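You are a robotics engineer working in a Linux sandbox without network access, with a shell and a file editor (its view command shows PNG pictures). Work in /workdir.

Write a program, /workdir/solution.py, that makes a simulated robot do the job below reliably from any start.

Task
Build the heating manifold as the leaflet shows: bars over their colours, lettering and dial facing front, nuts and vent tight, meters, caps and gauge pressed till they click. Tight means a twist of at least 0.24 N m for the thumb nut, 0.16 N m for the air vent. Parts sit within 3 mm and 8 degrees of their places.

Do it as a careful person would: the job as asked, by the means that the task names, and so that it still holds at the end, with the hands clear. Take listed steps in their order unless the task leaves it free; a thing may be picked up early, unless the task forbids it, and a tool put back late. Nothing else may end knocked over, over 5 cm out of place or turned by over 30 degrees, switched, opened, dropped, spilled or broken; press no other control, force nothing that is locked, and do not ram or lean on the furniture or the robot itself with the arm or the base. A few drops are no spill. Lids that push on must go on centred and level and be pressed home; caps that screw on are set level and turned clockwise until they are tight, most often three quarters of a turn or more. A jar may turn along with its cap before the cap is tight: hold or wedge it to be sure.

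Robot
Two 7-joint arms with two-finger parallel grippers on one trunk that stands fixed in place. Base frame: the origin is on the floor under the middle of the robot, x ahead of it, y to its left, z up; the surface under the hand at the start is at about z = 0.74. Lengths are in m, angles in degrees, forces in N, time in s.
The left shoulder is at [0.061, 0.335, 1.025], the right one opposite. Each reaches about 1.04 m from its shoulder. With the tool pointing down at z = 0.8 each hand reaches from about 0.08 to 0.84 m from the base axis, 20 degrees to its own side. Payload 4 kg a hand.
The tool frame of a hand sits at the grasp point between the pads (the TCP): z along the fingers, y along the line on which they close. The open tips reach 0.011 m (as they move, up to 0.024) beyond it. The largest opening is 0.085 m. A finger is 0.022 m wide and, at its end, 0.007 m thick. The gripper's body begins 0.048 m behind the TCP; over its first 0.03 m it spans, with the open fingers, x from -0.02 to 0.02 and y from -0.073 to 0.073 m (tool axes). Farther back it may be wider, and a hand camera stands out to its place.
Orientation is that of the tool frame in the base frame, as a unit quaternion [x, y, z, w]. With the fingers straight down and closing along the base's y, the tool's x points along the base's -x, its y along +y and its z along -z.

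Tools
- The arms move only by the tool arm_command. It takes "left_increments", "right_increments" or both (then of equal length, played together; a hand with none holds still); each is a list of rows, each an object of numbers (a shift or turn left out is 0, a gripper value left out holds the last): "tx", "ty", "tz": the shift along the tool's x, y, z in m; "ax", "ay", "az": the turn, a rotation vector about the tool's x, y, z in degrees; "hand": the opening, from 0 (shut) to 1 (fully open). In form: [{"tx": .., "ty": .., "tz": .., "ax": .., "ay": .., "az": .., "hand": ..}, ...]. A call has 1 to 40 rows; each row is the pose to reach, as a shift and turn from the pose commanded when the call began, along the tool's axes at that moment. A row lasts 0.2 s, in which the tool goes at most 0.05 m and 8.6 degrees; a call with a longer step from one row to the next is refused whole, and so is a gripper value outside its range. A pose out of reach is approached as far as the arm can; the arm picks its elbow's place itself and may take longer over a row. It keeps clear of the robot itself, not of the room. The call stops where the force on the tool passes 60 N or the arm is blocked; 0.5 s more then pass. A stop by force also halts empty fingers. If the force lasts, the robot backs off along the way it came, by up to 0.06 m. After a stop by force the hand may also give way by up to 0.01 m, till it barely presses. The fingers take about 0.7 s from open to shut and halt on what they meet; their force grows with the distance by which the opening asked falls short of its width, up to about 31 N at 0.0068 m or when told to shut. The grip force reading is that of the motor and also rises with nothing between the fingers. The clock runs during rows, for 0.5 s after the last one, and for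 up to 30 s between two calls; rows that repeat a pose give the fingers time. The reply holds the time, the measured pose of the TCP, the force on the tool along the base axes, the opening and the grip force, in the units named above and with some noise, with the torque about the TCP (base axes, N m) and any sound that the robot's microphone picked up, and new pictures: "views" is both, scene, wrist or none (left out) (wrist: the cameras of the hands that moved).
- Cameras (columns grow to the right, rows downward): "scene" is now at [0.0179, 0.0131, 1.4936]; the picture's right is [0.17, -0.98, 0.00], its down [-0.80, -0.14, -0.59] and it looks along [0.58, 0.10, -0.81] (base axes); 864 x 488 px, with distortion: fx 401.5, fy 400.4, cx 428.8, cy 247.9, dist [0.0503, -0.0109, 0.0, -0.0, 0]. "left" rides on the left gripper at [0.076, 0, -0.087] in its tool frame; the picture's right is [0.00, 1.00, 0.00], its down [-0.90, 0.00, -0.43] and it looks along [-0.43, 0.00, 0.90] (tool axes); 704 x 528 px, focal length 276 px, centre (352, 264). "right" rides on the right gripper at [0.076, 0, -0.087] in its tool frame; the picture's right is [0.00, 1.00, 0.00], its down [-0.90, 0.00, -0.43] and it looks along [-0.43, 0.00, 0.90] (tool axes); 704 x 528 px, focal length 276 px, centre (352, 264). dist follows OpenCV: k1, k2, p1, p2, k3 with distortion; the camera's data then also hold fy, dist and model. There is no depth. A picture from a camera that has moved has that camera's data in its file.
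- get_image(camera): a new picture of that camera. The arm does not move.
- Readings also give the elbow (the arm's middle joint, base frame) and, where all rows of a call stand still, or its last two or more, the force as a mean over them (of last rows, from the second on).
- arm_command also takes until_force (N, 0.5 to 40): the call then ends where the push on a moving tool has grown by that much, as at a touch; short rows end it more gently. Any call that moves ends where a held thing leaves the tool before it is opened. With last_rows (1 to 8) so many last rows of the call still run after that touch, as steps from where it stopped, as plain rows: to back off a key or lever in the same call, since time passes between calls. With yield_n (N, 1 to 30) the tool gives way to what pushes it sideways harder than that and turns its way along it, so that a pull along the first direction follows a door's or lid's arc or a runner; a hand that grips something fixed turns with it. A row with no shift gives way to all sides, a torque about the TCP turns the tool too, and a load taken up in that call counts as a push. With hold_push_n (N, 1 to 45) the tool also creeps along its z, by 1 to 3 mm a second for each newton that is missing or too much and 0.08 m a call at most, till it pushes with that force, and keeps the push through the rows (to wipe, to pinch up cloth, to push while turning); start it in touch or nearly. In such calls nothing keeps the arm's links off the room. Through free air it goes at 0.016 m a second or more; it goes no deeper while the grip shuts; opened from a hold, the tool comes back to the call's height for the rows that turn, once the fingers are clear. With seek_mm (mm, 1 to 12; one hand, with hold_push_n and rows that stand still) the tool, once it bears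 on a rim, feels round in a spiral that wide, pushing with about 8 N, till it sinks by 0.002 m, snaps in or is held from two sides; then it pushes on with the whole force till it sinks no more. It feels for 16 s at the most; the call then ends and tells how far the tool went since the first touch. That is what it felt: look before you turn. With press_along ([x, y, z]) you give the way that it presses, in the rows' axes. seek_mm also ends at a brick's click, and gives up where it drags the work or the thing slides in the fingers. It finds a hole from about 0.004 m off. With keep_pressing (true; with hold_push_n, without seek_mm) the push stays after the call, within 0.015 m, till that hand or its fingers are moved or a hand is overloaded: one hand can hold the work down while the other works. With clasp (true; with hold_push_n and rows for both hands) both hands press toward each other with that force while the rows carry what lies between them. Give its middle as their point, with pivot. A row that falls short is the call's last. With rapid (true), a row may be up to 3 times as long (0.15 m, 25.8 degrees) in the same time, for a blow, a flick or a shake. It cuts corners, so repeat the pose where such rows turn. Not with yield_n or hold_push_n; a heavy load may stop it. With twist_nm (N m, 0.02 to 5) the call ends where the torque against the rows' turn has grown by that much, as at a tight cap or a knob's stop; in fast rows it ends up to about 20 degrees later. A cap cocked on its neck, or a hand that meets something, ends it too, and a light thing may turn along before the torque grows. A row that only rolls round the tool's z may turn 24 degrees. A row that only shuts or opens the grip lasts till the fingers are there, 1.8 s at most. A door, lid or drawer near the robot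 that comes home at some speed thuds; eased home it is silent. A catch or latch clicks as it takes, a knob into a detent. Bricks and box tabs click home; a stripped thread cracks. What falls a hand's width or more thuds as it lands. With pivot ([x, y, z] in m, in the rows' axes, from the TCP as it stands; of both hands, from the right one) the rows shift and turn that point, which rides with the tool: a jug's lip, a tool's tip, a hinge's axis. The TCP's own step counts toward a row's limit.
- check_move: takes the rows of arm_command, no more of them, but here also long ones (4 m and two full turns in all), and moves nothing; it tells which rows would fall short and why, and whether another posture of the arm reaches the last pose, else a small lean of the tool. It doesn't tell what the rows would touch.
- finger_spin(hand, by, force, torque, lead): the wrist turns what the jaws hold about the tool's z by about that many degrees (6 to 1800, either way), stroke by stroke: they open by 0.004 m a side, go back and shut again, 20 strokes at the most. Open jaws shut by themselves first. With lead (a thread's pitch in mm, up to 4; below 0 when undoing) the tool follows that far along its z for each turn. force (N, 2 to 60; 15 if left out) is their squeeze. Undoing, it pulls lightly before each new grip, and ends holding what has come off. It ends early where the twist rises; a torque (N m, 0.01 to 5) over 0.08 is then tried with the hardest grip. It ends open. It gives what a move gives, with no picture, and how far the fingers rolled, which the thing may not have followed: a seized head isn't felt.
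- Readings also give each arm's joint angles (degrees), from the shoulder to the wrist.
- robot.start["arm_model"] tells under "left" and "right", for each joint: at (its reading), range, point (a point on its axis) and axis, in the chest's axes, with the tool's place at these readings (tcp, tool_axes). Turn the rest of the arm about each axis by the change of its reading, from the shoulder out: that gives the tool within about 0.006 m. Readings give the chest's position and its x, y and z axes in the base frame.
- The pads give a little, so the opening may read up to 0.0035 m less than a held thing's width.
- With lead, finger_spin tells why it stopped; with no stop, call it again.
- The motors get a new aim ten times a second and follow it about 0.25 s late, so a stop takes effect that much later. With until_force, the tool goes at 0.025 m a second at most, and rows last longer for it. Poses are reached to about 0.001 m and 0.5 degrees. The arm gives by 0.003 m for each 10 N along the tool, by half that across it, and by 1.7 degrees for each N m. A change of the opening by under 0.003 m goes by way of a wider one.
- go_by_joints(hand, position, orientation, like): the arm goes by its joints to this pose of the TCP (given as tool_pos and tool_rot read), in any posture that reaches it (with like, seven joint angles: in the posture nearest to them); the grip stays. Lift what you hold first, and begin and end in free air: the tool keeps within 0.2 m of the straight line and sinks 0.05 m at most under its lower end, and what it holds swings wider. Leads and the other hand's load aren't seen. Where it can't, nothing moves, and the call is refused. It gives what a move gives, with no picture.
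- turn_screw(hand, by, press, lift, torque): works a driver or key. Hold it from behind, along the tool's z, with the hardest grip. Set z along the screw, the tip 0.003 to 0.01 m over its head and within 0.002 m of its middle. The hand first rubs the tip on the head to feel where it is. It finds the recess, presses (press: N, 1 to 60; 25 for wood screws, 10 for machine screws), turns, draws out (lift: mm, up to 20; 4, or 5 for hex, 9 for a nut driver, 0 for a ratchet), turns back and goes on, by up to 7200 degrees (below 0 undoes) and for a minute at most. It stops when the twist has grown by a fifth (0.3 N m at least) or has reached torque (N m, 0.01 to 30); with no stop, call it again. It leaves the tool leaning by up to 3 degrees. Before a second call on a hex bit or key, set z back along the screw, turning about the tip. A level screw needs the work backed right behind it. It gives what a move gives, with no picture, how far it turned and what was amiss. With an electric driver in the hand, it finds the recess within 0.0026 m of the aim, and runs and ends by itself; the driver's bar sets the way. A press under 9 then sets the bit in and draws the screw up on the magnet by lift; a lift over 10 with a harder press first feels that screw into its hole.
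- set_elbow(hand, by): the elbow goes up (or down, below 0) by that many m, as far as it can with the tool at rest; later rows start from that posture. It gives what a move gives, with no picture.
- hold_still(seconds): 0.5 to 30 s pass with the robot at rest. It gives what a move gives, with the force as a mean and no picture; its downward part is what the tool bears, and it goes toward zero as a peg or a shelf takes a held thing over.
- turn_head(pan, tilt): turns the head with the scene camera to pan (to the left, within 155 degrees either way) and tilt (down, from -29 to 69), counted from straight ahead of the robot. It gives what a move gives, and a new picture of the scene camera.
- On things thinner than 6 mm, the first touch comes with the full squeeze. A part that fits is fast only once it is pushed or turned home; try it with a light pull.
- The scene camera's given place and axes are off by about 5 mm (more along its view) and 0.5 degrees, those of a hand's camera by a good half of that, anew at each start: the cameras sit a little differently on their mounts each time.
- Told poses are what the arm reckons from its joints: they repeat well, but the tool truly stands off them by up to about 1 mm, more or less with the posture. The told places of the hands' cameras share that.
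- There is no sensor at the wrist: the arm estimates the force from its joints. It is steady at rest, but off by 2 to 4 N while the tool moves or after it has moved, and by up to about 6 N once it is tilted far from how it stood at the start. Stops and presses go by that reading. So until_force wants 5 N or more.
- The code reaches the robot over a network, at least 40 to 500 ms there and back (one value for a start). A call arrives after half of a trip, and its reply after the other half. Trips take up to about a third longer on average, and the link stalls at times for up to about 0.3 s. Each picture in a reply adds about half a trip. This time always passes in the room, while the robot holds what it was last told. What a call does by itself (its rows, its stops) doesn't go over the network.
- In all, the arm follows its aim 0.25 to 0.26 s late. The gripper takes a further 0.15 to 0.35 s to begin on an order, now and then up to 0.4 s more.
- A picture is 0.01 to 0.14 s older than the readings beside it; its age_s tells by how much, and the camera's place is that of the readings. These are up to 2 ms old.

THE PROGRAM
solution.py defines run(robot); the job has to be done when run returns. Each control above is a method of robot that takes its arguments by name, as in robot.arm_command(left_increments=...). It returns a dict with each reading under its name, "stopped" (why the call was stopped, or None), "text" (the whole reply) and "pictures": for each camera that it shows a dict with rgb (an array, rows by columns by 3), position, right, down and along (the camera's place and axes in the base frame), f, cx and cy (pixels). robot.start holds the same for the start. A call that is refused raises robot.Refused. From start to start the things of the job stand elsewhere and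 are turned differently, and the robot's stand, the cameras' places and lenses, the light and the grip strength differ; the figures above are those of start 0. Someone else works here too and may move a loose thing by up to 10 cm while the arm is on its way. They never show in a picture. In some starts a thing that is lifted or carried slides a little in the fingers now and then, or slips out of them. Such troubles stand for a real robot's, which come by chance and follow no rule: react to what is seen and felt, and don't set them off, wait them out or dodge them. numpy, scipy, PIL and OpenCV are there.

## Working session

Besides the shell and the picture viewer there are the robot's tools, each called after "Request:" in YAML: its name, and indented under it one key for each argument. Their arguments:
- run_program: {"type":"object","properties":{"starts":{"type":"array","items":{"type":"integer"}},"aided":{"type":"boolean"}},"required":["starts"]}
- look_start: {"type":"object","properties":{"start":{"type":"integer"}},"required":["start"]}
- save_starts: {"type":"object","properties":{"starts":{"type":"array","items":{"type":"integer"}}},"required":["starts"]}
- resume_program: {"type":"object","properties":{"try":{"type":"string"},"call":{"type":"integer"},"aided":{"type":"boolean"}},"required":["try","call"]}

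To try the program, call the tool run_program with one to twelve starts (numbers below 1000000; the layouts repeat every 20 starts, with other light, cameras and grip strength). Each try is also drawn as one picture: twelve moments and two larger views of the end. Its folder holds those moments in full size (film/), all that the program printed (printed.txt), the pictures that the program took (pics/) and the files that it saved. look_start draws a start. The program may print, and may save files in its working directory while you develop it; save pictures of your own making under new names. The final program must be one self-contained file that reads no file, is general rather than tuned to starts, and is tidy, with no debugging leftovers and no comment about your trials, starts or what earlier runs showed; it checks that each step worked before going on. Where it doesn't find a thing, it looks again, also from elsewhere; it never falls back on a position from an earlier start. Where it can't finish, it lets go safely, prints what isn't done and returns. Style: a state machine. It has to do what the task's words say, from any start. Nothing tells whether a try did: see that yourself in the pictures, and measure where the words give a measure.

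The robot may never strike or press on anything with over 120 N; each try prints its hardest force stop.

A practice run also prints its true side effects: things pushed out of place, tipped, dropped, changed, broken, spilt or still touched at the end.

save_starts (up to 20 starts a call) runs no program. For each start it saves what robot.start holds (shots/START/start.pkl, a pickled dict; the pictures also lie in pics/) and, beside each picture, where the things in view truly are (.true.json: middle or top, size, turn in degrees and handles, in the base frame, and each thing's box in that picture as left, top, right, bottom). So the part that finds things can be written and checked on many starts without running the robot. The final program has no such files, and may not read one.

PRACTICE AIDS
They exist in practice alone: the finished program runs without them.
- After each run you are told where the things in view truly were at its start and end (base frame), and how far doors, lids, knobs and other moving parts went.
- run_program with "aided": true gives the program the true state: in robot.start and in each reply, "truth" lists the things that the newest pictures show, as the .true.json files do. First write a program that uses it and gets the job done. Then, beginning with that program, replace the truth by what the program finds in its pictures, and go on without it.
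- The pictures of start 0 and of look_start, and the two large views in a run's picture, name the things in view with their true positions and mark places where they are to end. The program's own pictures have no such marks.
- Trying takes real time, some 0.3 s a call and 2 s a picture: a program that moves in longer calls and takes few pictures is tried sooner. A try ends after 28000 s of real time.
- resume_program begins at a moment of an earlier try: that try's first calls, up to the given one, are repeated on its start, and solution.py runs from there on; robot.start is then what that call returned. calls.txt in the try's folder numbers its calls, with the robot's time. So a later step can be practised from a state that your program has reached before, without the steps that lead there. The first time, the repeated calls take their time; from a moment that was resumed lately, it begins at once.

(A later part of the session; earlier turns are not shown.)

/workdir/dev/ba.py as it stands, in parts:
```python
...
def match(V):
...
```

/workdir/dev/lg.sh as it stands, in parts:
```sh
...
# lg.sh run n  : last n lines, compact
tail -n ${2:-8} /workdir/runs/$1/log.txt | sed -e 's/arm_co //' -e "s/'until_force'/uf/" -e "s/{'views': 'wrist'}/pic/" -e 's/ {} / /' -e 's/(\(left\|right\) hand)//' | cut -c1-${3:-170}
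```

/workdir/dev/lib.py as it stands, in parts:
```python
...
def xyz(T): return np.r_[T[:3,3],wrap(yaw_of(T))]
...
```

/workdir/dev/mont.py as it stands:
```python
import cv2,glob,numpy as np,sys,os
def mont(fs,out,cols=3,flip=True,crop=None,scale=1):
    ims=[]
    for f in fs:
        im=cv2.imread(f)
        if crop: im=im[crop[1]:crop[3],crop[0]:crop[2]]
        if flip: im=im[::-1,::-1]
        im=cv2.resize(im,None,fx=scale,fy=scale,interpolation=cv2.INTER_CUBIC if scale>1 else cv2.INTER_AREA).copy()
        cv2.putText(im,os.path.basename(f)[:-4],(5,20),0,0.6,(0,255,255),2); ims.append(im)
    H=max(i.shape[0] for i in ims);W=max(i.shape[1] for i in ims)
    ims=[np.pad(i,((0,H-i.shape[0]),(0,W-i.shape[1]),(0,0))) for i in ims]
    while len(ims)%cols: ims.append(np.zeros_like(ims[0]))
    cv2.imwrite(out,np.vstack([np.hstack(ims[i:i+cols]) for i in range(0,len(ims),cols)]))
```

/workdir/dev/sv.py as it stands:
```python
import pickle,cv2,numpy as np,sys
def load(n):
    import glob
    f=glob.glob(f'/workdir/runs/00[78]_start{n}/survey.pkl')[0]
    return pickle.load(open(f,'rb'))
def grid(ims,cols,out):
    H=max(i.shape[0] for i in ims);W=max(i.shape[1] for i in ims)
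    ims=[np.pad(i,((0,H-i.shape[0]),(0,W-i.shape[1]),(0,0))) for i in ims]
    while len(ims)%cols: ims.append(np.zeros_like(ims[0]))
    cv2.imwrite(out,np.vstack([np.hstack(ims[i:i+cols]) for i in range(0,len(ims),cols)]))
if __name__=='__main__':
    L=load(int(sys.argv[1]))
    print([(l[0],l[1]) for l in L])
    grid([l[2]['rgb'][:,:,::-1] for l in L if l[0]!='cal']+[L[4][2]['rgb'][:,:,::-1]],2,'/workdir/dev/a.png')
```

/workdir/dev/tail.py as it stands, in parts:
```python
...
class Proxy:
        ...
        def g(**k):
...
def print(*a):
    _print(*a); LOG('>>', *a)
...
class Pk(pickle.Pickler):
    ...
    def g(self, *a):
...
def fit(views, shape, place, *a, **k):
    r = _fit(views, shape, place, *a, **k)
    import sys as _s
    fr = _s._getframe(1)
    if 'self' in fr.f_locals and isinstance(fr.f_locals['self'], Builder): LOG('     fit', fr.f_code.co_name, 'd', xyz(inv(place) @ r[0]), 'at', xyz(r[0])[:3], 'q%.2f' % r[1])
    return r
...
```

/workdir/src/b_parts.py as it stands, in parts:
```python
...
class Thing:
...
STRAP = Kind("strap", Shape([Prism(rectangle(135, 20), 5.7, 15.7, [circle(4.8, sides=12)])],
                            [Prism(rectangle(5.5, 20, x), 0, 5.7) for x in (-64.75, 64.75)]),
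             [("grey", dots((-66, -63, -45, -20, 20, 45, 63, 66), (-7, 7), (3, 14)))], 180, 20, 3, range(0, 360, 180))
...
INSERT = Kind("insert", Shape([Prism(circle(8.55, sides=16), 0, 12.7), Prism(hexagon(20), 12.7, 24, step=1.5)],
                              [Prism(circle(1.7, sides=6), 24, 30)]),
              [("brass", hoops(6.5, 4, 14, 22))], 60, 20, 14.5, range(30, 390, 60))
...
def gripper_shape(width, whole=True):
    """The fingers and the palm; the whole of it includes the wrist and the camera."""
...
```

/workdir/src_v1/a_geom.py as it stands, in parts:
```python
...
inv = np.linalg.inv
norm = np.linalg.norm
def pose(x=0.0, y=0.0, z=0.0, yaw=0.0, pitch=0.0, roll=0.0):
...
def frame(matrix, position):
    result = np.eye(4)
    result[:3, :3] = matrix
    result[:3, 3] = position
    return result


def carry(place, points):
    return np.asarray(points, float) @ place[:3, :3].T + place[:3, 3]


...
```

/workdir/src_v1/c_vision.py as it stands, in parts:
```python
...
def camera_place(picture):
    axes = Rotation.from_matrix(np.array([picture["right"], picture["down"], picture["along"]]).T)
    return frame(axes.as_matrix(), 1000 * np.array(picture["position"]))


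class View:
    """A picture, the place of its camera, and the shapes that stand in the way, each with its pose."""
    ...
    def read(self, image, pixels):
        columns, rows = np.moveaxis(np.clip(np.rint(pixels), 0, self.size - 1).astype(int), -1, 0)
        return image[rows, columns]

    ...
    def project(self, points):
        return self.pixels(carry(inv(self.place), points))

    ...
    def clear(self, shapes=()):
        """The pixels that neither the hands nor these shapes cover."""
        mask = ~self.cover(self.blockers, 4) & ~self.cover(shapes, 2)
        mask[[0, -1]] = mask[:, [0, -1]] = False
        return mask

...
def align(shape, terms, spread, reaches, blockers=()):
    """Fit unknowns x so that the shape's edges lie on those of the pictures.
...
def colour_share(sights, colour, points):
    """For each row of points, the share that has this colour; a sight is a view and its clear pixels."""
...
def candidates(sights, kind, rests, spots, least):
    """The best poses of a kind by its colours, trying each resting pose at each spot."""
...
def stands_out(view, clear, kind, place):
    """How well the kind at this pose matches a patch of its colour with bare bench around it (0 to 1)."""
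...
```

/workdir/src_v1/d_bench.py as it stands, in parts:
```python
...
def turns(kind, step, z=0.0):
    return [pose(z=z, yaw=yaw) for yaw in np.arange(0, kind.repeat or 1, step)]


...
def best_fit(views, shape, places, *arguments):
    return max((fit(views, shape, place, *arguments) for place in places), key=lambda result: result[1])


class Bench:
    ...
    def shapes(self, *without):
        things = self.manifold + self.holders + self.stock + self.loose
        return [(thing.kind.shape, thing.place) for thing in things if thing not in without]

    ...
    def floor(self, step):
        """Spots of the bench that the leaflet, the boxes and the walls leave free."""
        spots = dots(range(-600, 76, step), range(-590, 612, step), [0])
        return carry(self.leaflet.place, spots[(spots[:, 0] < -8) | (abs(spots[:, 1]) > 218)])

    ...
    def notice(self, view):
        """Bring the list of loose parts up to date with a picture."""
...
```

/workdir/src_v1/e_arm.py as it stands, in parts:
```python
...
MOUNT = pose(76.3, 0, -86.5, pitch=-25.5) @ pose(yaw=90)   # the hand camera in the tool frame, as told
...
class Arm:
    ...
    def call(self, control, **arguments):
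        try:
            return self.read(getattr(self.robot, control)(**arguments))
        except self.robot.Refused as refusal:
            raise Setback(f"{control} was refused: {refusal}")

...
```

```bash
cd /workdir; grep -n -A22 "approach strap 2" runs/012_start10/log.txt | sed -e 's/arm_co //' -e "s/'until_force'/uf/" -e "s/{'views': 'wrist'}/pic/" -e 's/ {} / /' | cut -c1-200; echo; grep -h -E "fit carry|fit approach" runs/012_*/log.txt | awk '{print $2, $NF}' | sort | awk '{a[$1]=a[$1]" "substr($2,2)} END{for(k in a) print k, substr(a[k],1,120)}'; for s in 3 7 8 9; do ls runs/012_start$s/pics/*.png | tail -1; done
```

```text
143:[54] approach strap 2
144-   #55 t150 l n16 pic -> [761.3, -0.6, 806.8] w84.8 F[-0.9, -0.8, -0.9] j3,7 -28,58   
145-     fit approach d [0.6, -0.0, -0.0, -0.0, 0.0] at [766.0, -25.7, 740.1] q0.69
146-[55] grasp strap 2
147-   #56 t152 l n3 -> [764.3, -18.7, 786.5] w34.0 F[-0.4, 0.2, -0.7] j3,7 -28,57   
148-   #57 t153 l n4 {uf: 12} -> [764.0, -18.8, 769.7] w34.0 F[0.3, -0.2, -1.5] j3,7 -28,57   
149-   #58 t154 l n1 pic -> [764.0, -18.8, 770.0] w20.0 F[0.3, 0.1, -1.6] j3,7 -28,57   
150-        T clamp strap [763, -6, 770, 12, 0]
151-   #59 t156 l n4 -> [764.6, -18.3, 792.0] w20.0 F[-0.2, 1.2, -2.3] j3,7 -28,57   
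152-[59] carry strap 2
153-        T clamp strap [614, -170, 862, 91, 1]
154-   #60 t160 l n19 pic -> [626.8, -170.1, 884.3] w20.0 F[-1.2, -0.1, -0.1] j3,7 2,-54   
155-     fit carry d [0.6, 0.2, 0.0, 0.0, 0.0] at [630.9, -45.2, 740.5] q0.73
156-[60] seat strap 2
157-        T clamp strap [614, -170, 845, 92, 1]
158-   #61 t162 l n3 -> [627.1, -170.1, 867.0] w20.0 F[-0.9, -0.9, -1.0] j3,7 2,-54   
159-        T clamp strap [616, -171, 840, 92, 1]
160-   #62 t163 l n8 {uf: 8} -> [628.3, -170.5, 862.1] w20.0 F[-1.2, -1.3, 0.6] j3,7 2,-55 @ 5 (left hand): TOUCH  
161-[62] fasten strap 2
162-   #63 t181 l n5 {'hold_push_n': 12, 'seek_mm': 4, 'press_along': [-0.36, -0.0, 0.93]} -> [629.5, -169.7, 861.9] w20.0 F[0.5, -0.8, 7.3] j3,7 3,-54  {'the left tool went since the first touch': [0
163-[63] release strap 2
164-        T clamp strap [528, -161, 785, 84, 32]
165-   #64 t182 l n1 -> [629.4, -169.7, 861.9] w34.0 F[-0.1, -0.6, 1.0] j3,7 3,-54   

carry  0.54 0.63 0.64 0.65 0.66 0.66 0.66 0.67 0.67 0.67 0.67 0.68 0.68 0.68 0.69 0.69 0.69 0.69 0.70 0.70 0.70 0.70 0.71 0.71
approach  0.54 0.60 0.62 0.63 0.63 0.64 0.64 0.65 0.67 0.67 0.67 0.68 0.68 0.68 0.69 0.69 0.69 0.71 0.73 0.74 0.74 0.76 0.76 0.77
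runs/012_start3/pics/139_right.png
runs/012_start7/pics/129_right.png
runs/012_start8/pics/130_left.png
runs/012_start9/pics/146_right.png
```

```bash
cd /workdir; grep -n "strap" runs/012_start10/log.txt | head -12 | cut -c1-150; P=runs/012_start10/pics; ls $P/*.png | sed -n '24,32p'; python3 -c "
import sys,glob; sys.path.insert(0,'dev')
from mont import mont
fs=['runs/012_start3/pics/139_right.png','runs/012_start7/pics/129_right.png','runs/012_start8/pics/130_left.png','runs/012_start9/pics/146_right.png']
L=sorted(glob.glob('runs/012_start10/pics/*.png'))
fs+=L[26:28]+[sorted(glob.glob('runs/012_start4/pics/*.png'))[-1],sorted(glob.glob('runs/012_start11/pics/*.png'))[-1]]
mont(fs,'pics/m.png',cols=4,flip=True,crop=(152,60,552,460),scale=1)"
```

```text
5:        T clamp strap [470, 111, 748, 14, 0]
6:        T clamp strap [763, -6, 748, 12, 0]
59:      strap [470.0, 110.8, 740.0, 103.7, 0.0]
61:      strap [762.8, -6.6, 740.0, 101.7, 0.0]
117:     plan strap 1 left 0.8 thing [470.0, 110.8, 740.0, 103.7, 0.0] lean 0 cpu 0.0
118:[43] approach strap 1
121:[44] grasp strap 1
125:        T clamp strap [470, 111, 770, 14, 0]
127:[48] carry strap 1
128:        T clamp strap [627, 80, 863, 92, 0]
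131:[49] seat strap 1
132:        T clamp strap [627, 81, 844, 92, 0]
runs/012_start10/pics/059_left.png
runs/012_start10/pics/061_left.png
runs/012_start10/pics/064_left.png
runs/012_start10/pics/067_left.png
runs/012_start10/pics/073_left.png
runs/012_start10/pics/074_left.png
runs/012_start10/pics/078_left.png
runs/012_start10/pics/080_left.png
runs/012_start10/pics/088_left.png
```

View /workdir/pics/m.png

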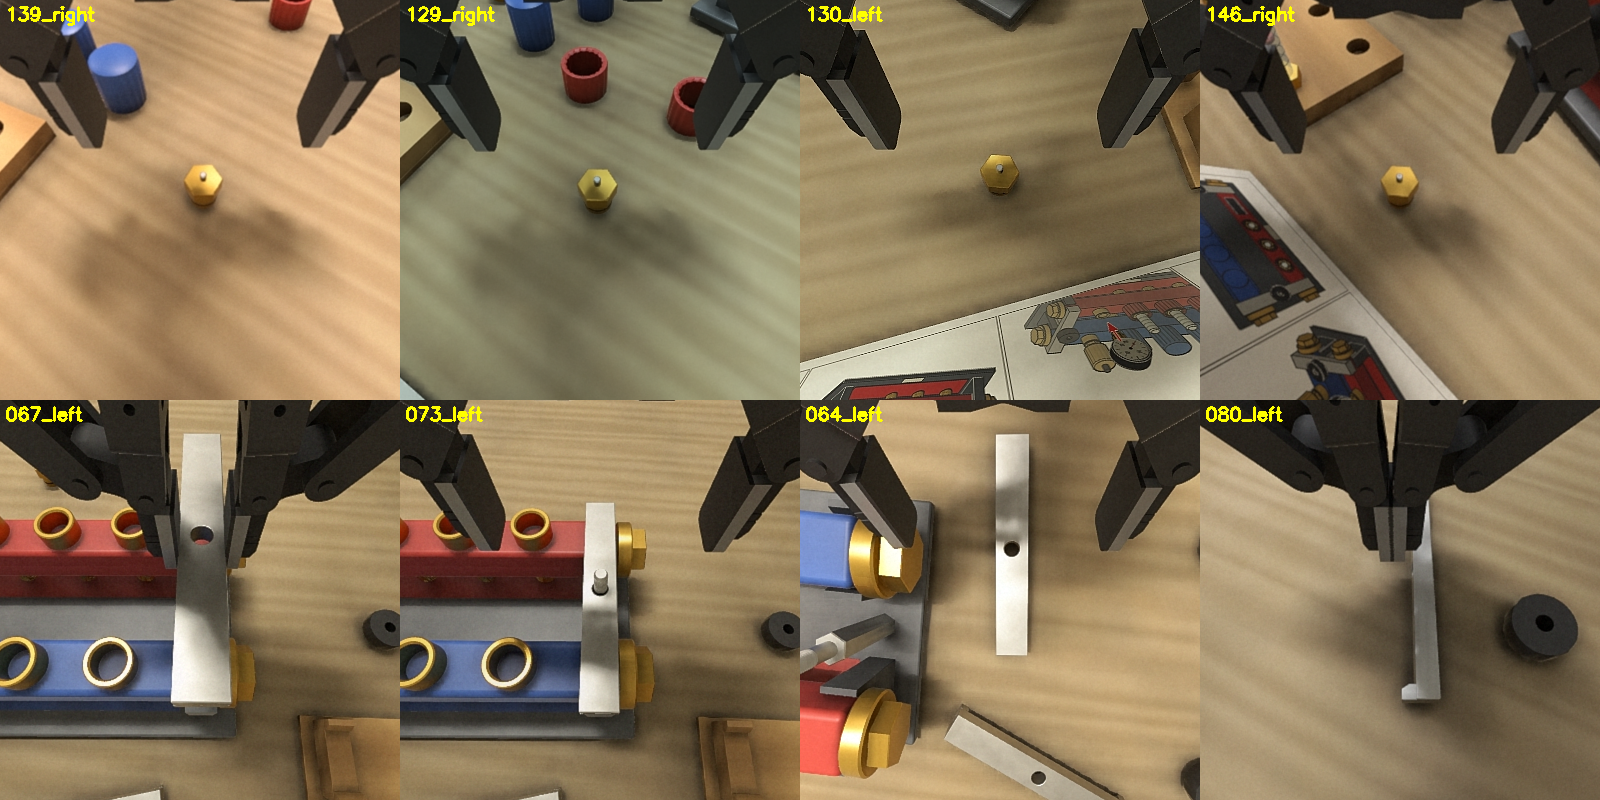

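```bash
cd /workdir; python3 -c "
import sys,glob; sys.path.insert(0,'dev')
from mont import mont
l=lambda s,d,k=-1: sorted(glob.glob(f'runs/012_start{s}/{d}/*.png'))[k]
mont([l(6,'pics'),l(6,'film'),l(4,'pics'),l(4,'film')],'pics/m.png',cols=2,flip=False,scale=0.9)"; grep -n " T " runs/012_start*/log.txt | awk -F'T ' '{print $2}' | awk -F', ' '{t=$NF; sub(/\]/,"",t); if (t>2) print}' | head -30
```

```text
clamp strap [528, -161, 785, 84, 32]
clamp strap [527, -159, 784, 83, 33]
clamp strap [454, 395, 750, -66, 90]
red manifold bar [798, 319, 781, -90, 3]
red manifold bar [799, 319, 803, -90, 3]
```

View /workdir/pics/m.png

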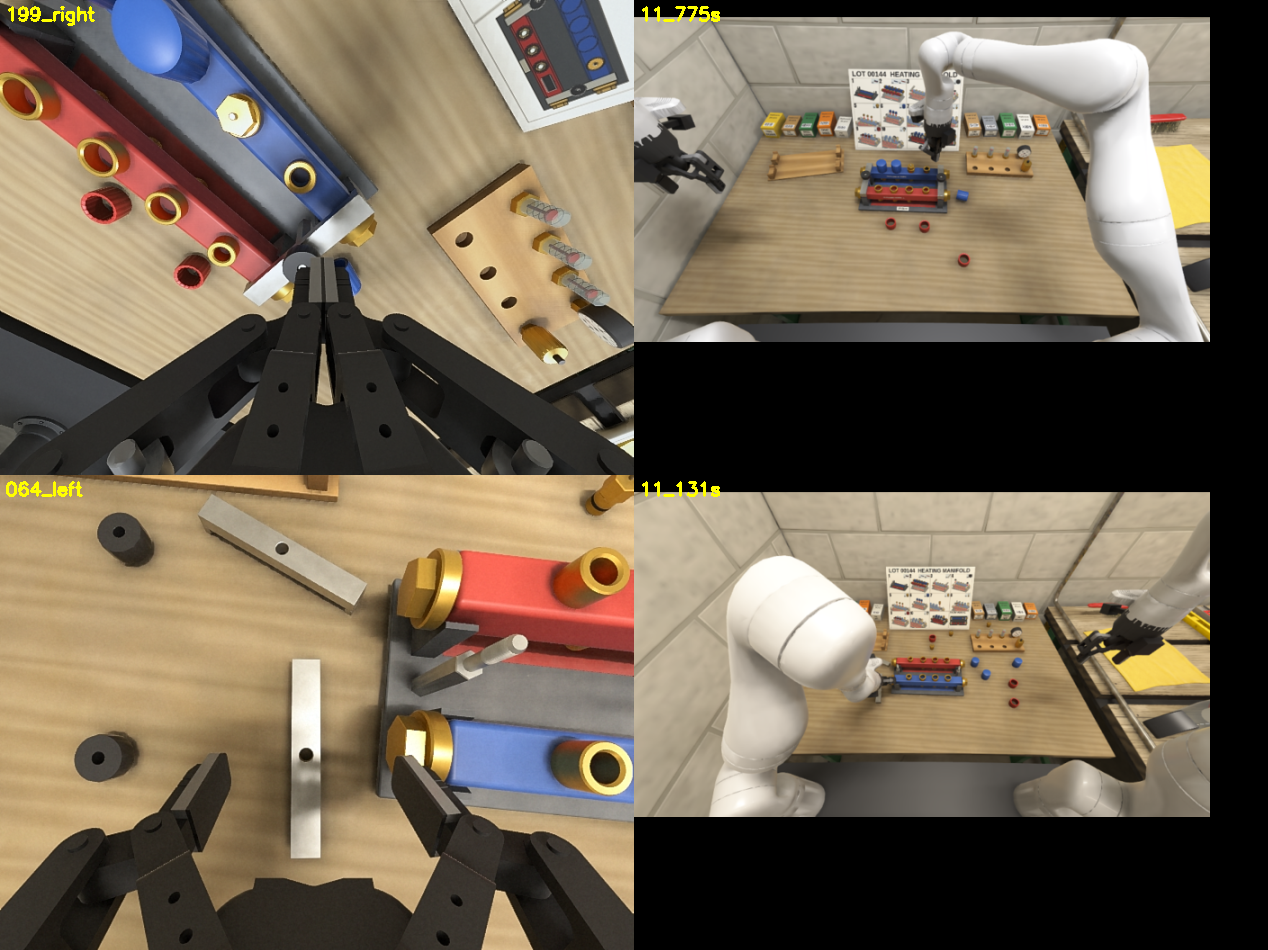

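```bash
cd /workdir; cat > dev/slides.py <<'E'
import re,sys,glob,numpy as np
names={'red bar':'red manifold bar','blue bar':'blue manifold bar','strap':'clamp strap','thumb nut':'thumb nut','insert':'valve insert','cap':'blue valve cap','meter':'flow meter','collar':'red lock collar'}
for f in sorted(glob.glob(f'runs/{sys.argv[1]}*/log.txt')):
    T=[];state=job=None;out=[];g=None
    for l in open(f):
        m=re.match(r'\[(\d+)\] (\w+) (.*)',l)
        if m: state,job=m[2],m[3].strip(); T=[]; continue
        m=re.match(r'\s+T (.*) (\[.*\])',l)
        if m: T.append((m[1],np.array(eval(m[2])))); continue
        m=re.search(r'#(\d+) .*-> (\[.*?\]) w([\d.]+)',l)
        if m and job:
            p=np.array(eval(m[2])); n=names.get(re.sub(r' \d$','',job))
            t=[v for a,v in T if a==n and np.linalg.norm(v[:3]-p)<45]
            if t and state=='grasp': g=t[-1][:3]-p
            if t and state=='carry' and g is not None:
                d=t[-1][:3]-p; dd=(np.hypot(*d[:2])-np.hypot(*g[:2]),d[2]-g[2],t[-1][4])
                if abs(dd[0])>1.3 or abs(dd[1])>1.3 or dd[2]>1: out.append((m[1],job,np.round(dd,1).tolist()))
            T=[]
    print(f.split('/')[1],out)
E
python3 dev/slides.py 012; grep -h -E "n5 .'hold" runs/012_*/log.txt | sed -e "s/.*hold_push_n': //" -e "s/'seek_mm.*the .* tool went since the first touch'://" | cut -c1-70 | awk '{print}' | tr '\n' ';' | cut -c1-2500
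```

```text
012_start10 []
012_start11 []
012_start12 []
012_start3 []
012_start4 []
012_start5 []
012_start6 [('102', 'insert 1', [-0.9, -3.1, 0.0])]
012_start7 []
012_start8 [('60', 'strap 2', [-0.5, -3.5, 0.0]), ('87', 'thumb nut 2', [-0.5, -0.3, 2.0])]
012_start9 [('54', 'strap 1', [0.1, -2.0, 0.0]), ('65', 'strap 2', [0.1, -1.5, 0.0])]
12,  [0.0015, 0.0005, 0.0]} ;12,  [-0.0003, -0.0002, -0.0013]} ;12,  [-0.0004, 0.0004, -0.0002]} ;12,  [-0.0012, -0.0006, -0.0006]} ;25,  [-0.0008, -0.0005, -0.0014], 'heard': 'snap'} ;25,  [-0.0002, 0.0, -0.0012], 'heard': 'snap'} ;25,  [-0.0001, 0.0007, -0.0029], 'heard': 'snap'} ;12,  [-0.0012, -0.0003, -0.0001]} ;25,  [-0.0005, -0.0003, -0.0001]} ;25,  [-0.0003, -0.0001, -0.0008], 'heard': 'snap'} ;25,  [-0.0002, -0.0003, -0.0004]} ;12,  [-0.0002, -0.0004, -0.0128]} ;25,  [-0.0001, 0.0018, -0.0007]} ;12,  [-0.0011, -0.0024, 0.0]} ;12,  [0.0003, -0.0001, -0.001]} ;12,  [0.0001, 0.0002, -0.0006]} ;12,  [-0.0003, 0.0001, -0.0001]} ;12,  [-0.0006, 0.0001, -0.0008]} ;12,  [0.0004, -0.0002, -0.0013]} ;12,  [0.001, -0.0004, -0.0021]} ;12,  [-0.0018, -0.0001, -0.0014]} ;25,  [-0.0004, 0.0005, -0.0176]} ;25,  [-0.0002, 0.0009, -0.0172], 'heard': 'snap'} ;12,  [-0.0002, 0.0001, -0.0007]} ;12,  [-0.0007, 0.0001, -0.0068]} ;12,  [-0.0017, 0.0007, -0.0017]} ;12,  [-0.0008, 0.0005, -0.0021]} ;12,  [-0.0002, 0.0001, -0.0023]} ;12,  [-0.0002, 0.0001, -0.0001]} ;12,  [0.0004, -0.0002, -0.0004]} ;
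```

```bash
cd /workdir; f() { sed -e 's/arm_co //' -e "s/'until_force'/uf/" -e "s/{'views': 'wrist'}/pic/" -e 's/ {} / /' -e 's/(\(left\|right\) hand)//' -e "s/'seek_mm.*\]} ->/->/" -e "s/'the .* tool went since the first touch'://" -e 's/it sank and bears again, or is held from two sides/SANK/' -e 's/j3,7 [-0-9,]* //' | cut -c1-170; }; for s in 6 10; do awk '/\] (seat|fasten) (cap|meter|gauge|air)/{p=1} /\] release/{p=0} p' runs/012_start$s/log.txt | grep -v -E " n3 | n2 |fasten" | f; done | head -70
```

```text
[138] seat cap 1
        T blue valve cap [626, 138, 865, -60, 0]
        T blue valve cap [625, 138, 832, -60, 0]
   #140 t714 l n8 {uf: 8} -> [625.9, 138.6, 852.3] w33.7 F[-0.6, 1.1, 4.6]   
   #141 t724 l n5 {'hold_push_n': 25, -> [625.7, 139.3, 834.5] w33.3 F[-0.5, -0.3, 0.4] @ 5 : SANK { [-0.0004, 0.0005, -0.0176]} 
[151] seat cap 2
   #153 t750 r n8 {uf: 8} -> [622.5, 85.6, 853.8] w34.0 F[0.3, 0.0, 2.5]   
   #154 t757 r n5 {'hold_push_n': 25, -> [622.3, 86.8, 836.6] w33.3 F[0.6, 0.3, 1.2] @ 5 : SANK { [-0.0002, 0.0009, -0.0172], 'heard': 'snap'} 
[135] seat cap 1
        T blue valve cap [673, 34, 866, -19, 0]
        T blue valve cap [674, 34, 832, -19, 0]
   #137 t580 r n8 {uf: 8} -> [671.2, 31.2, 854.6] w34.0 F[-0.7, -0.9, 1.8]   
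   #138 t590 r n5 {'hold_push_n': 25, -> [670.6, 30.7, 852.9] w34.0 F[-1.5, -1.9, 3.7] @ 5 : SANK { [-0.0008, -0.0005, -0.0014], 'heard': 'snap'} 
[147] seat cap 2
   #149 t611 r n8 {uf: 8} -> [675.6, -15.9, 852.6] w33.6 F[-0.4, -0.3, 1.4]   
   #150 t619 r n5 {'hold_push_n': 25, -> [675.4, -15.9, 851.3] w33.6 F[-1.7, -0.7, 0.7] @ 5 : SANK { [-0.0002, 0.0, -0.0012], 'heard': 'snap'} 
[159] seat cap 3
   #161 t641 r n8 {uf: 8} -> [677.3, -66.2, 852.6] w34.0 F[-0.9, -0.7, -0.2]   
   #162 t648 r n5 {'hold_push_n': 25, -> [677.4, -65.6, 849.7] w33.6 F[1.8, -1.8, -1.0] @ 5 : SANK { [-0.0001, 0.0007, -0.0029], 'heard': 'snap'} 
[171] seat air vent
   #173 t669 r n5 {uf: 8} -> [678.8, -119.8, 874.4] w30.8 F[0.4, -0.5, 0.1] @ 5 : TOUCH  
   #174 t677 r n5 {'hold_push_n': 12, -> [677.8, -120.4, 874.5] w30.8 F[1.0, -1.1, 0.2] @ 5 : SANK { [-0.0012, -0.0003, -0.0001]} 
   #175 t743 finger r n0 {'by': 1800, 'force': 20, 'torque': 0.24, 'lead': 1.25} -> [677.8, -120.0, 871.9] w45.6 F[0.1, -1.8, 0.2]  {'fingers rolled': 910.0, 'strokes': 6
   #176 t797 finger r n0 {'by': 1800, 'force': 20, 'torque': 0.24, 'lead': 1.25} -> [678.1, -120.4, 870.6] w45.6 F[-1.8, -1.2, 0.1] the twist at the wrist rose to the tor
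[185] seat meter 1
        T flow meter [584, 32, 860, -88, 0]
        T flow meter [583, 32, 844, -87, 0]
   #187 t819 r n5 {uf: 8} -> [583.1, 32.2, 861.2] w15.6 F[0.2, -1.3, 1.4]  {'heard': 'snap'} 
   #188 t825 r n5 {'hold_push_n': 25, -> [582.7, 31.9, 861.1] w15.6 F[1.6, 1.4, 0.1] @ 5 : SANK { [-0.0005, -0.0003, -0.0001]} 
[197] seat meter 2
        T flow meter [586, -17, 860, -28, 0]
        T flow meter [585, -18, 853, -28, 0]
   #199 t848 r n5 {uf: 8} -> [585.0, -18.2, 870.8] w15.6 F[-2.0, 1.3, -3.1] @ 5 : TOUCH  
        T flow meter [585, -17, 844, -28, 0]
   #200 t851 r n5 {'hold_push_n': 25, -> [585.1, -18.3, 861.5] w15.6 F[1.0, -1.4, -0.3] @ 5 : SANK { [-0.0003, -0.0001, -0.0008], 'heard': 'snap'} 
[209] seat meter 3
   #211 t877 r n5 {uf: 8} -> [586.7, -67.8, 861.0] w15.6 F[-2.6, -1.9, 2.6]  {'heard': 'snap'} 
   #212 t894 r n5 {'hold_push_n': 25, -> [586.6, -68.1, 860.6] w15.2 F[2.5, 1.0, 5.1]  { [-0.0002, -0.0003, -0.0004]} 
[255] seat gauge
   #257 t992 r n5 {uf: 8} -> [588.9, -122.3, 875.6] w22.0 F[-1.0, -1.2, 2.0]  {'heard': 'snap'} 
   #258 t1009 r n5 {'hold_push_n': 25, -> [588.8, -120.4, 874.7] w22.0 F[-1.2, 0.1, 0.4] @ 5 : SANK { [-0.0001, 0.0018, -0.0007]} 
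```

```bash
cd /workdir; grep -n "heard" runs/012_start6/log.txt | sed -e "s/ .*heard/ heard/" -e 's/^\([0-9]*\):/\1/' | head; grep -A14 "seat cap 1" runs/012_start6/log.txt | cut -c1-130 | tail -9; cat runs/012_start6/printed.txt; grep -h "heard" runs/012_*/log.txt | sed -e "s/.*heard': //" | sort | uniq -c; grep -h -B3 "heard': 'thud" runs/012_*/log.txt | cut -c1-100 | head -20; sed -n '139,143p' runs/012_start6/calls.txt
```

```text
331 heard': 'snap'} 
352 heard': 'snap'} 
368 heard': 'thud'} 
   #141 t724 arm_co l n5 {'hold_push_n': 25, 'seek_mm': 4, 'press_along': [0.01, -0.0, 1.0]} -> [625.7, 139.3, 834.5] w33.3 F[-0.5
[141] release cap 1
   #142 t725 arm_co l n1 {} -> [625.8, 139.2, 834.4] w47.6 F[0.3, -0.2, -0.5] j3,7 -15,20  {'heard': 'snap'} 
   #143 t726 arm_co l n4 {} -> [626.3, 138.8, 863.2] w47.6 F[0.5, -0.2, -0.2] j3,7 -15,20   
   #144 t728 arm_co l n2 {'views': 'wrist'} -> [625.8, 138.8, 883.2] w85.3 F[-0.1, 0.2, -1.3] j3,7 -15,20   
[144] choose cap 1
     plan cap 2 right 6.9 thing [596.2, -190.5, 740.0, -0.0, 0.0] lean -10 cpu 0.8
[144] approach cap 2
   #145 t733 arm_co l n16 {} -> [350.1, 458.2, 1070.2] w85.3 F[0.6, 0.6, -1.5] j3,7 2,24   
setback: stopped in row 14 (right hand): the held thing left the tool; the commanded pose is now the measured one
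      9 'snap'} 
      1 'thud'} 
   #161 t770 arm_co r n1 {'views': 'wrist'} -> [515.7, -335.5, 778.8] w33.3 F[1.0, 0.0, 0.3] j3,7 -1
   #162 t771 arm_co r n4 {} -> [516.2, -335.1, 800.1] w33.3 F[1.0, 0.5, -0.1] j3,7 -14,-11   
[162] carry cap 3
   #163 t774 arm_co r n17 {'views': 'wrist'} -> [599.3, -44.1, 914.7] w0.0 F[-0.6, 3.0, -0.2] j3,7 -
139 712.3 s arm_command
140 714.5 s arm_command
141 723.7 s arm_command
142 725.0 s arm_command
143 726.5 s arm_command
```

```bash
cd /workdir
ls runs/012_start3/pics | head -5; cat runs/012_start3/pics/139_right.json | head -c 700; echo; python3 -c "
import pickle
s=pickle.load(open('shots/0/start.pkl','rb'))
m=s['arm_model']['left']
for k,v in m.items(): print(k,v)
print(s['arm_model']['right']['axis'], s['arm_model']['right']['range'])"; ls runs/012_start3/ck | sed -n '20,28p'
```

```text
000_left.json
000_left.png
000_right.json
000_right.png
000_scene.json
{"position": [0.688, -0.0519, 0.9054], "right": [0.5086, -0.861, 0.0048], "down": [-0.7772, -0.4567, 0.4328], "along": [-0.3704, -0.2239, -0.9015], "f": 275.6, "cx": 352.0, "cy": 264.0, "age_s": 0.045}
at [12.18, 18.72, -23.63, 76.3, 7.42, 86.44, 144.81]
range [[-175.0, 175.0], [-126.0, 126.0], [-175.0, 175.0], [2.0, 145.0], [-175.0, 175.0], [-117.0, 117.0], [-175.0, 175.0]]
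point [[0.06, 0.33, -0.1284], [0.0611, 0.3353, 0.0], [0.1285, 0.3272, 0.1993], [0.1908, 0.3078, 0.3993], [0.3574, 0.1828, 0.3874], [0.4437, 0.1218, 0.3809], [0.4437, 0.1216, 0.2134]]
axis [[0.0, 0.0, -1.0], [0.2111, 0.9775, 0.0], [0.3136, -0.0677, 0.9471], [0.5644, 0.8154, -0.1286], [0.8161, -0.5746, -0.0613], [0.5757, 0.8177, 0.0003], [0.0008, -0.0002, -1.0]]
slides [False, False, False, False, False, False, False]
tcp [0.4439, 0.1216, 0.0714]
tool_axes [[-1.0, -0.0008, -0.0008], [-0.0008, 1.0, -0.0002], [0.0008, -0.0002, -1.0]]
[[0.0, 0.0, 1.0], [0.6424, 0.7664, 0.0], [-0.2409, 0.2019, -0.9493], [-0.5557, 0.7732, 0.3054], [-0.8045, -0.5928, 0.0371], [-0.5932, 0.805, 0.0002], [-0.0008, -0.0009, 1.0]] [[-175.0, 175.0], [-126.0, 126.0], [-175.0, 175.0], [2.0, 145.0], [-175.0, 175.0], [-117.0, 117.0], [-175.0, 175.0]]
0047_carry.pk
0048_seat.pk
0050_fasten.pk
0050_release.pk
0053_approach.pk
0053_choose.pk
0054_grasp.pk
0058_carry.pk
0059_seat.pk
```

```bash
cd /workdir; cat > dev/ds.py <<'E'
"""build dev/ds.pk: records of pictures from runs with old-format checkpoints (src_v1)"""
import glob,pickle,sys,re,json,os
exec(''.join(open(f).read() for f in sorted(glob.glob('/workdir/src_v1/[a-z]_*.py'))))
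import builtins; builtins._G=globals()
KINDS={k:v for k,v in list(globals().items()) if isinstance(v,Kind)}
name=lambda k: next(n for n,v in KINDS.items() if v is k)
class U(pickle.Unpickler):
    def persistent_load(s,i): return None if i in('robot','reply') else KINDS[i]
out=[]
for d in sorted(glob.glob('/workdir/runs/012_start*')):
    pics=[f for f in sorted(glob.glob(d+'/pics/*.png')) if 'scene' not in f and not os.path.basename(f).startswith('000')]
    cks={os.path.basename(f)[:-3]:f for f in glob.glob(d+'/ck/*.pk')}
    state=None;k=0;truth=[];n0=0
    for l in open(d+'/log.txt'):
        m=re.match(r'\[(\d+)\] (\w+) (.*)',l)
        if m: state,n0=m[2],int(m[1]); continue
        m=re.match(r'\s+T (.*) (\[.*\])',l)
        if m: truth.append((m[1],eval(m[2]))); continue
        m=re.search(r"#(\d+) t\d+ arm_co (\w).*'views'.*-> (\[.*?\]) w([\d.]+)",l)
        if m:
            f=pics[k];k+=1; assert os.path.basename(f).split('_')[1][0]==m[2],(f,l)
            key=f'{n0:04d}_{state}'
            nxt=sorted(c for c in cks if int(c[:4])>=int(m[1]))
            b=U(open(cks[key],'rb')).load(); a=U(open(cks[nxt[0]],'rb')).load() if nxt else b
            arm=a.arms[m[2]=='r']; bb=(a if state=='calibrate' else b).bench
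            T=lambda g:[(name(t.kind),t.place) for t in g]
            out.append(dict(run=d.split('/')[-1],call=int(m[1]),state=state,file=f,pos=eval(m[3]),width=float(m[4]),mount=arm.mount,tint=arm.bench_tint,bench_z=arm.bench_z,
              job=b.job and b.job.name,thing=b.thing and (name(b.thing.kind),b.thing.place),after=a.thing and a.thing.place,held=a.held if a.held is not None else b.held,leaflet=bb.leaflet.place,
              manifold=T((a.bench if state in('carry','release') else bb).manifold),holders=T(bb.holders),stock=T(bb.stock),loose=T(bb.loose),truth=list(truth)))
pickle.dump(out,open('/workdir/dev/ds.pk','wb')); print(len(out))
E
python3 dev/ds.py; cat >> dev/lib.py <<'E'
import json
def records(): return pickle.load(open('/workdir/dev/ds.pk','rb'))
def rview(r):
    p=json.load(open(r['file'][:-3]+'json')); p['rgb']=cv2.imread(r['file'])[:,:,::-1].copy()
    t=frame((camera_place(p)@inv(MOUNT))[:3,:3],r['pos'])
    v=View(p,t@r['mount'],[(gripper_shape(round(r['width']),False),t)],r['tint']); v.tool=t; v.rgb=p['rgb']; return v
def rbench(r):
    T=lambda g:[Thing(globals()[n],p.copy()) for n,p in r[g]]
    b=Bench(r['leaflet'],r['manifold'][0][1]); b.manifold=T('manifold'); b.bracket=b.manifold[0]; b.holders,b.stock,b.loose=T('holders'),T('stock'),T('loose'); return b
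E
cat > dev/t10.py <<'E'
exec(open('/workdir/dev/lib.py').read())
R=[r for r in records() if r['state']=='approach' and r['thing'][0]=='INSERT']
ims=[]
for r in R:
    v=rview(r); b=rbench(r); pl=r['thing'][1]; clear=v.clear(b.shapes(*b.loose))
    pts=carry(pl,INSERT.paint[0][1])
    sh={c:round(float(colour_share([(v,clear)],c,pts)),2) for c in ('brass','bench','wood','grey','red')}
    pl2,q=best_fit([v],INSERT.shape,[pl@pose(yaw=y) for y in (0,20,40)],(3,3,0,10),(8,6,4,3,2,1.5,1.5))
    print(r['run'],r['call'],sh,'so %.2f %.2f q %.2f'%(stands_out(v,clear,INSERT,pl),stands_out(v,clear,INSERT,pl2),q),xyz(inv(pl)@pl2))
    u=v.project(pl[:3,3]+[0,0,12]).astype(int); s=np.s_[u[1]-60:u[1]+60,u[0]-60:u[0]+60]
    c=np.zeros_like(v.rgb)
    for k,col in dict(bench=(90,90,90),wood=(0,90,160),grey=(255,255,255),red=(0,0,255),blue=(255,0,0),brass=(0,255,255)).items(): c[v.colours[k]]=col
    ims.append(np.vstack([v.rgb[s][:,:,::-1],c[s]]))
cv2.imwrite('pics/m.png',np.hstack(ims))
E
python3 dev/t10.py
```

```text
426
012_start10 96 {'brass': 0.92, 'bench': 0.0, 'wood': 0.92, 'grey': 0.0, 'red': 0.0} so 0.96 0.96 q 0.61 [ 0.47  0.42 -0.    1.1 ]
012_start10 108 {'brass': 0.92, 'bench': 0.04, 'wood': 0.92, 'grey': 0.0, 'red': 0.0} so 0.94 1.00 q 0.54 [ 0.35 -0.24 -0.    5.05]
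012_start10 119 {'brass': 0.96, 'bench': 0.04, 'wood': 0.88, 'grey': 0.0, 'red': 0.0} so 0.95 0.96 q 0.65 [-0.54  1.34 -0.   -0.13]
012_start3 95 {'brass': 1.0, 'bench': 0.0, 'wood': 1.0, 'grey': 0.0, 'red': 0.0} so 1.00 1.00 q 0.68 [ 0.37 -0.01 -0.    1.05]
012_start3 107 {'brass': 0.92, 'bench': 0.0, 'wood': 0.71, 'grey': 0.0, 'red': 0.0} so 0.96 0.96 q 0.65 [ 0.16  0.02 -0.    2.52]
012_start5 97 {'brass': 0.75, 'bench': 0.0, 'wood': 0.46, 'grey': 0.0, 'red': 0.0} so 0.88 0.83 q 0.87 [ 0.19  0.89 -0.    5.26]
012_start5 109 {'brass': 1.0, 'bench': 0.0, 'wood': 0.96, 'grey': 0.0, 'red': 0.0} so 1.00 0.98 q 0.63 [-0.66  0.2  -0.    4.35]
012_start5 120 {'brass': 0.83, 'bench': 0.04, 'wood': 0.67, 'grey': 0.0, 'red': 0.0} so 0.90 0.92 q 0.62 [-0.74  0.15 -0.    2.21]
012_start6 97 {'brass': 0.96, 'bench': 0.0, 'wood': 0.96, 'grey': 0.04, 'red': 0.0} so 0.98 0.96 q 0.72 [ 0.14  1.35 -0.   51.07]
012_start6 109 {'brass': 0.96, 'bench': 0.04, 'wood': 0.96, 'grey': 0.0, 'red': 0.0} so 0.94 0.94 q 0.76 [ 1.41 -0.68 -0.   53.91]
012_start6 121 {'brass': 0.96, 'bench': 0.0, 'wood': 0.92, 'grey': 0.0, 'red': 0.0} so 0.98 0.98 q 0.80 [-0.86 -0.22 -0.   58.15]
012_start7 98 {'brass': 0.96, 'bench': 0.0, 'wood': 0.88, 'grey': 0.0, 'red': 0.0} so 0.98 0.98 q 0.72 [ 1.2   1.47 -0.   -0.79]
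012_start8 97 {'brass': 1.0, 'bench': 0.0, 'wood': 1.0, 'grey': 0.0, 'red': 0.0} so 0.98 0.96 q 0.80 [-1.65 -0.09 -0.   -3.73]
012_start9 102 {'brass': 1.0, 'bench': 0.0, 'wood': 0.96, 'grey': 0.0, 'red': 0.0} so 1.00 0.98 q 0.81 [ 0.24 -0.11 -0.    1.88]
012_start9 114 {'brass': 0.96, 'bench': 0.04, 'wood': 0.92, 'grey': 0.0, 'red': 0.0} so 0.96 1.00 q 0.71 [ 0.39 -0.21 -0.   52.38]
```

```bash
cd /workdir; cat > dev/t10.py <<'E'
exec(open('/workdir/dev/lib.py').read())
R=[r for r in records() if (r['run'],r['call']) in [('012_start3',107),('012_start7',98),('012_start8',97),('012_start9',114),('012_start10',55)]]
for r in R:
    v=rview(r); b=rbench(r); pl=r['thing'][1]; kind=globals()[r['thing'][0]]; known=b.shapes(*b.loose); clear=v.clear(known)
    spots=b.floor(3); spots=spots[norm(spots-pl[:3,3],axis=1)<60]
    print(r['run'],len(spots))
    for place in candidates([(v,clear)],kind,turns(kind,4 if kind is STRAP else 60),spots,0.55)[:3]:
        starts = [place @ pose(yaw=yaw) for yaw in ((0, 20, 40) if kind is INSERT else (0,))]
        p2,q=best_fit([v],kind.shape,starts,(3,3,0,10),(5,4,3,2,1.5),known)
        print('  ',xyz(inv(pl)@place),'%.2f'%stands_out(v,clear,kind,place),xyz(inv(pl)@p2),'q%.2f so%.2f'%(q,stands_out(v,clear,kind,p2)))
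    print('  ',[(t.kind.name,xyz(t.place)[:2]) for t in b.notice(v)])
E
python3 dev/t10.py
```

```text
012_start10 1256
   [37.94  2.01  0.   -1.72] 0.76 [36.68  0.73 -0.   -0.08] q0.72 so0.86
   [-31.28 -51.04   0.    58.28] 0.49 [-31.37 -51.3    0.    57.94] q0.21 so0.49
   [-20.31   1.84   0.    -1.72] 0.75 [-19.87   0.77  -0.     0.02] q0.68 so0.75
   [('insert', array([ 790.18, -115.55])), ('strap', array([766.09, -26.24]))]
012_start3 1261
   [-1.87 -4.4   0.   -0.62] 0.82 [-3.08 -3.02  0.   -9.1 ] q0.37 so0.87
   []
012_start7 1254
   [-3.37 -1.23  0.   -0.05] 0.87 [-3.05 -1.39  0.   50.51] q0.38 so0.88
   [('collar', array([620.45, -85.88]))]
012_start8 1254
   [ -6.43   1.29   0.   -15.71] 0.78 [-3.72  0.41 -0.   -5.34] q0.41 so0.93
   []
012_start9 1222
   [ -4.53  -0.12   0.   -14.96] 0.78 [-3.9  -3.15  0.   -9.58] q0.35 so0.83
   [('insert', array([ 830.82, -281.93]))]
```

```bash
cd /workdir; cat > dev/t11.py <<'E'
exec(open('/workdir/dev/lib.py').read())
import collections
R=[r for r in records() if r['state'] in('carry','grasp') and r['width']>5 and r['held'] is not None]
def inhand(v,kind,held,reaches=(10,8,6,4,3,2,1.5,1.5)):
    pinch=pose(z=15); cam=inv(v.place)@v.tool
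    f=lambda x: pinch@pose(x[0],x[1],x[2],0,x[3])@inv(pinch)@held
    x,q=align(kind.shape,[(v,lambda x:cam@f(x))],(2,0.4,2,2.5),reaches)
    return x,q,f(x)
S=collections.defaultdict(list); last=None
for r in R:
    v=rview(r); kind=globals()[r['thing'][0]]
    held=r['held']
    x,q,h=inhand(v,kind,held)
    if r['state']=='grasp': last=x; S[kind.name,'g'].append((*x,q))
    else:
        S[kind.name,'c'].append((*x,q)); S[kind.name,'d'].append((*(x-last),q))
        if abs(x[[0,2]]).max()>1.5 or abs(x[3])>3: print(r['run'],r['call'],kind.name,x,'g',last,'q%.2f'%q)
for k in sorted(S):
    a=np.array(S[k]); print(k,len(a),'med',np.median(a,0),'mad',1.48*np.median(abs(a-np.median(a,0)),0),'minq %.2f'%a[:,4].min())
E
python3 dev/t11.py; grep -h finger runs/012_*/log.txt | sed -e 's/.*j3,7 [-0-9,]* //' | cut -c1-70 | sed -e 's/{.*//' | sort | uniq -c
```

```text
012_start10 232 collar [-1.26  0.16  0.5   3.1 ] g [-0.79 -0.06  0.83 -0.11] q0.48
012_start10 255 gauge [-0.62  0.13 -2.34  1.9 ] g [-0.   -0.04 -2.94  0.1 ] q0.40
012_start6 102 insert [-0.11 -0.23  2.48  0.98] g [-0.69 -0.09  1.69 -0.06] q0.89
012_start6 114 insert [-2.16 -0.2   1.01  1.54] g [-1.5  -0.21  1.06 -0.82] q0.86
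012_start6 138 cap [-0.96 -0.12  1.91 -0.28] g [-1.15 -0.19  2.13 -0.36] q0.76
012_start8 60 strap [-0.22  0.57  3.13 -1.27] g [-0.16  0.63  0.6  -1.3 ] q0.89
012_start9 54 strap [-0.66 -0.22  2.5  -2.08] g [-0.38 -0.03 -0.17 -0.62] q0.90
012_start9 65 strap [-0.41  0.06  1.95 -2.07] g [-0.3   0.11  0.77 -0.86] q0.91
('air vent', 'c') 1 med [-0.63  0.05  0.54  1.23  0.61] mad [0. 0. 0. 0. 0.] minq 0.61
('air vent', 'd') 1 med [-0.22  0.03  0.05 -0.51  0.61] mad [0. 0. 0. 0. 0.] minq 0.61
('air vent', 'g') 1 med [-0.41  0.02  0.49  1.74  0.52] mad [0. 0. 0. 0. 0.] minq 0.52
('blue bar', 'c') 10 med [-0.35 -0.08  0.52 -0.4   0.81] mad [0.28 0.22 0.24 0.24 0.08] minq 0.66
('blue bar', 'd') 10 med [-0.02 -0.01  0.06  0.02  0.81] mad [0.1  0.06 0.06 0.14 0.08] minq 0.66
('blue bar', 'g') 10 med [-0.25 -0.08  0.35 -0.44  0.82] mad [0.38 0.22 0.25 0.22 0.07] minq 0.73
('cap', 'c') 5 med [-0.53 -0.03  0.3   0.28  0.64] mad [0.61 0.19 0.76 0.23 0.04] minq 0.61
('cap', 'd') 5 med [ 0.63  0.07 -1.18  0.11  0.64] mad [0.51 0.11 0.26 1.05 0.04] minq 0.61
('cap', 'g') 7 med [-1.06 -0.04  1.48 -0.17  0.71] mad [0.17 0.14 0.26 0.35 0.09] minq 0.48
('collar', 'c') 3 med [-1.16  0.03  1.37  0.28  0.64] mad [0.15 0.04 0.04 0.36 0.13] minq 0.48
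('collar', 'd') 3 med [-0.38  0.07  0.37  0.17  0.64] mad [0.04 0.03 0.3  0.01 0.13] minq 0.48
('collar', 'g') 3 med [-0.78 -0.04  0.83 -0.11  0.67] mad [0.01 0.01 0.05 0.02 0.01] minq 0.66
('gauge', 'c') 1 med [-0.62  0.13 -2.34  1.9   0.4 ] mad [0. 0. 0. 0. 0.] minq 0.40
('gauge', 'd') 1 med [-0.62  0.17  0.6   1.8   0.4 ] mad [0. 0. 0. 0. 0.] minq 0.40
('gauge', 'g') 1 med [-0.   -0.04 -2.94  0.1   0.52] mad [0. 0. 0. 0. 0.] minq 0.52
('insert', 'c') 11 med [-0.49 -0.04  0.45  0.98  0.77] mad [0.73 0.15 0.76 1.63 0.17] minq 0.59
('insert', 'd') 11 med [ 0.04 -0.02 -0.21  0.41  0.77] mad [0.8  0.06 0.32 0.93 0.17] minq 0.59
('insert', 'g') 11 med [-0.4  -0.    0.91 -0.41  0.64] mad [0.53 0.11 0.46 0.29 0.13] minq 0.52
('meter', 'c') 3 med [ 0.08  0.02  0.13 -0.34  0.6 ] mad [0.11 0.01 0.11 0.08 0.  ] minq 0.59
('meter', 'd') 3 med [ 1.18  0.06 -0.47  1.24  0.6 ] mad [0.25 0.06 0.07 0.26 0.  ] minq 0.59
('meter', 'g') 3 med [-1.18 -0.05  0.52 -1.57  0.49] mad [0.14 0.02 0.38 0.18 0.01] minq 0.46
('red bar', 'c') 10 med [-0.4   0.01  0.49 -0.44  0.75] mad [0.43 0.46 0.38 0.2  0.05] minq 0.68
('red bar', 'd') 10 med [-0.01  0.01  0.04  0.01  0.75] mad [0.09 0.14 0.05 0.18 0.05] minq 0.68
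('red bar', 'g') 10 med [-0.39  0.02  0.44 -0.55  0.75] mad [0.56 0.34 0.41 0.19 0.02] minq 0.70
('strap', 'c') 15 med [-0.22 -0.02  0.57 -0.67  0.86] mad [0.55 0.39 0.88 0.89 0.07] minq 0.57
('strap', 'd') 15 med [-0.03 -0.05  0.21  0.03  0.86] mad [0.4  0.06 1.05 0.74 0.07] minq 0.57
('strap', 'g') 16 med [-0.26 -0.03  0.44 -0.66  0.88] mad [0.24 0.35 0.31 0.72 0.04] minq 0.53
('thumb nut', 'c') 14 med [-0.21 -0.05  0.16  0.3   0.58] mad [0.22 0.11 0.37 0.35 0.05] minq 0.46
('thumb nut', 'd') 14 med [ 0.07  0.02 -0.07  0.36  0.58] mad [0.29 0.02 0.35 0.38 0.05] minq 0.46
('thumb nut', 'g') 14 med [-0.15 -0.07  0.21  0.14  0.6 ] mad [0.2  0.1  0.2  0.28 0.1 ] minq 0.46
     27  
      1 the grip shut on nothing 
     14 the twist at the wrist rose to the torque asked for 
```

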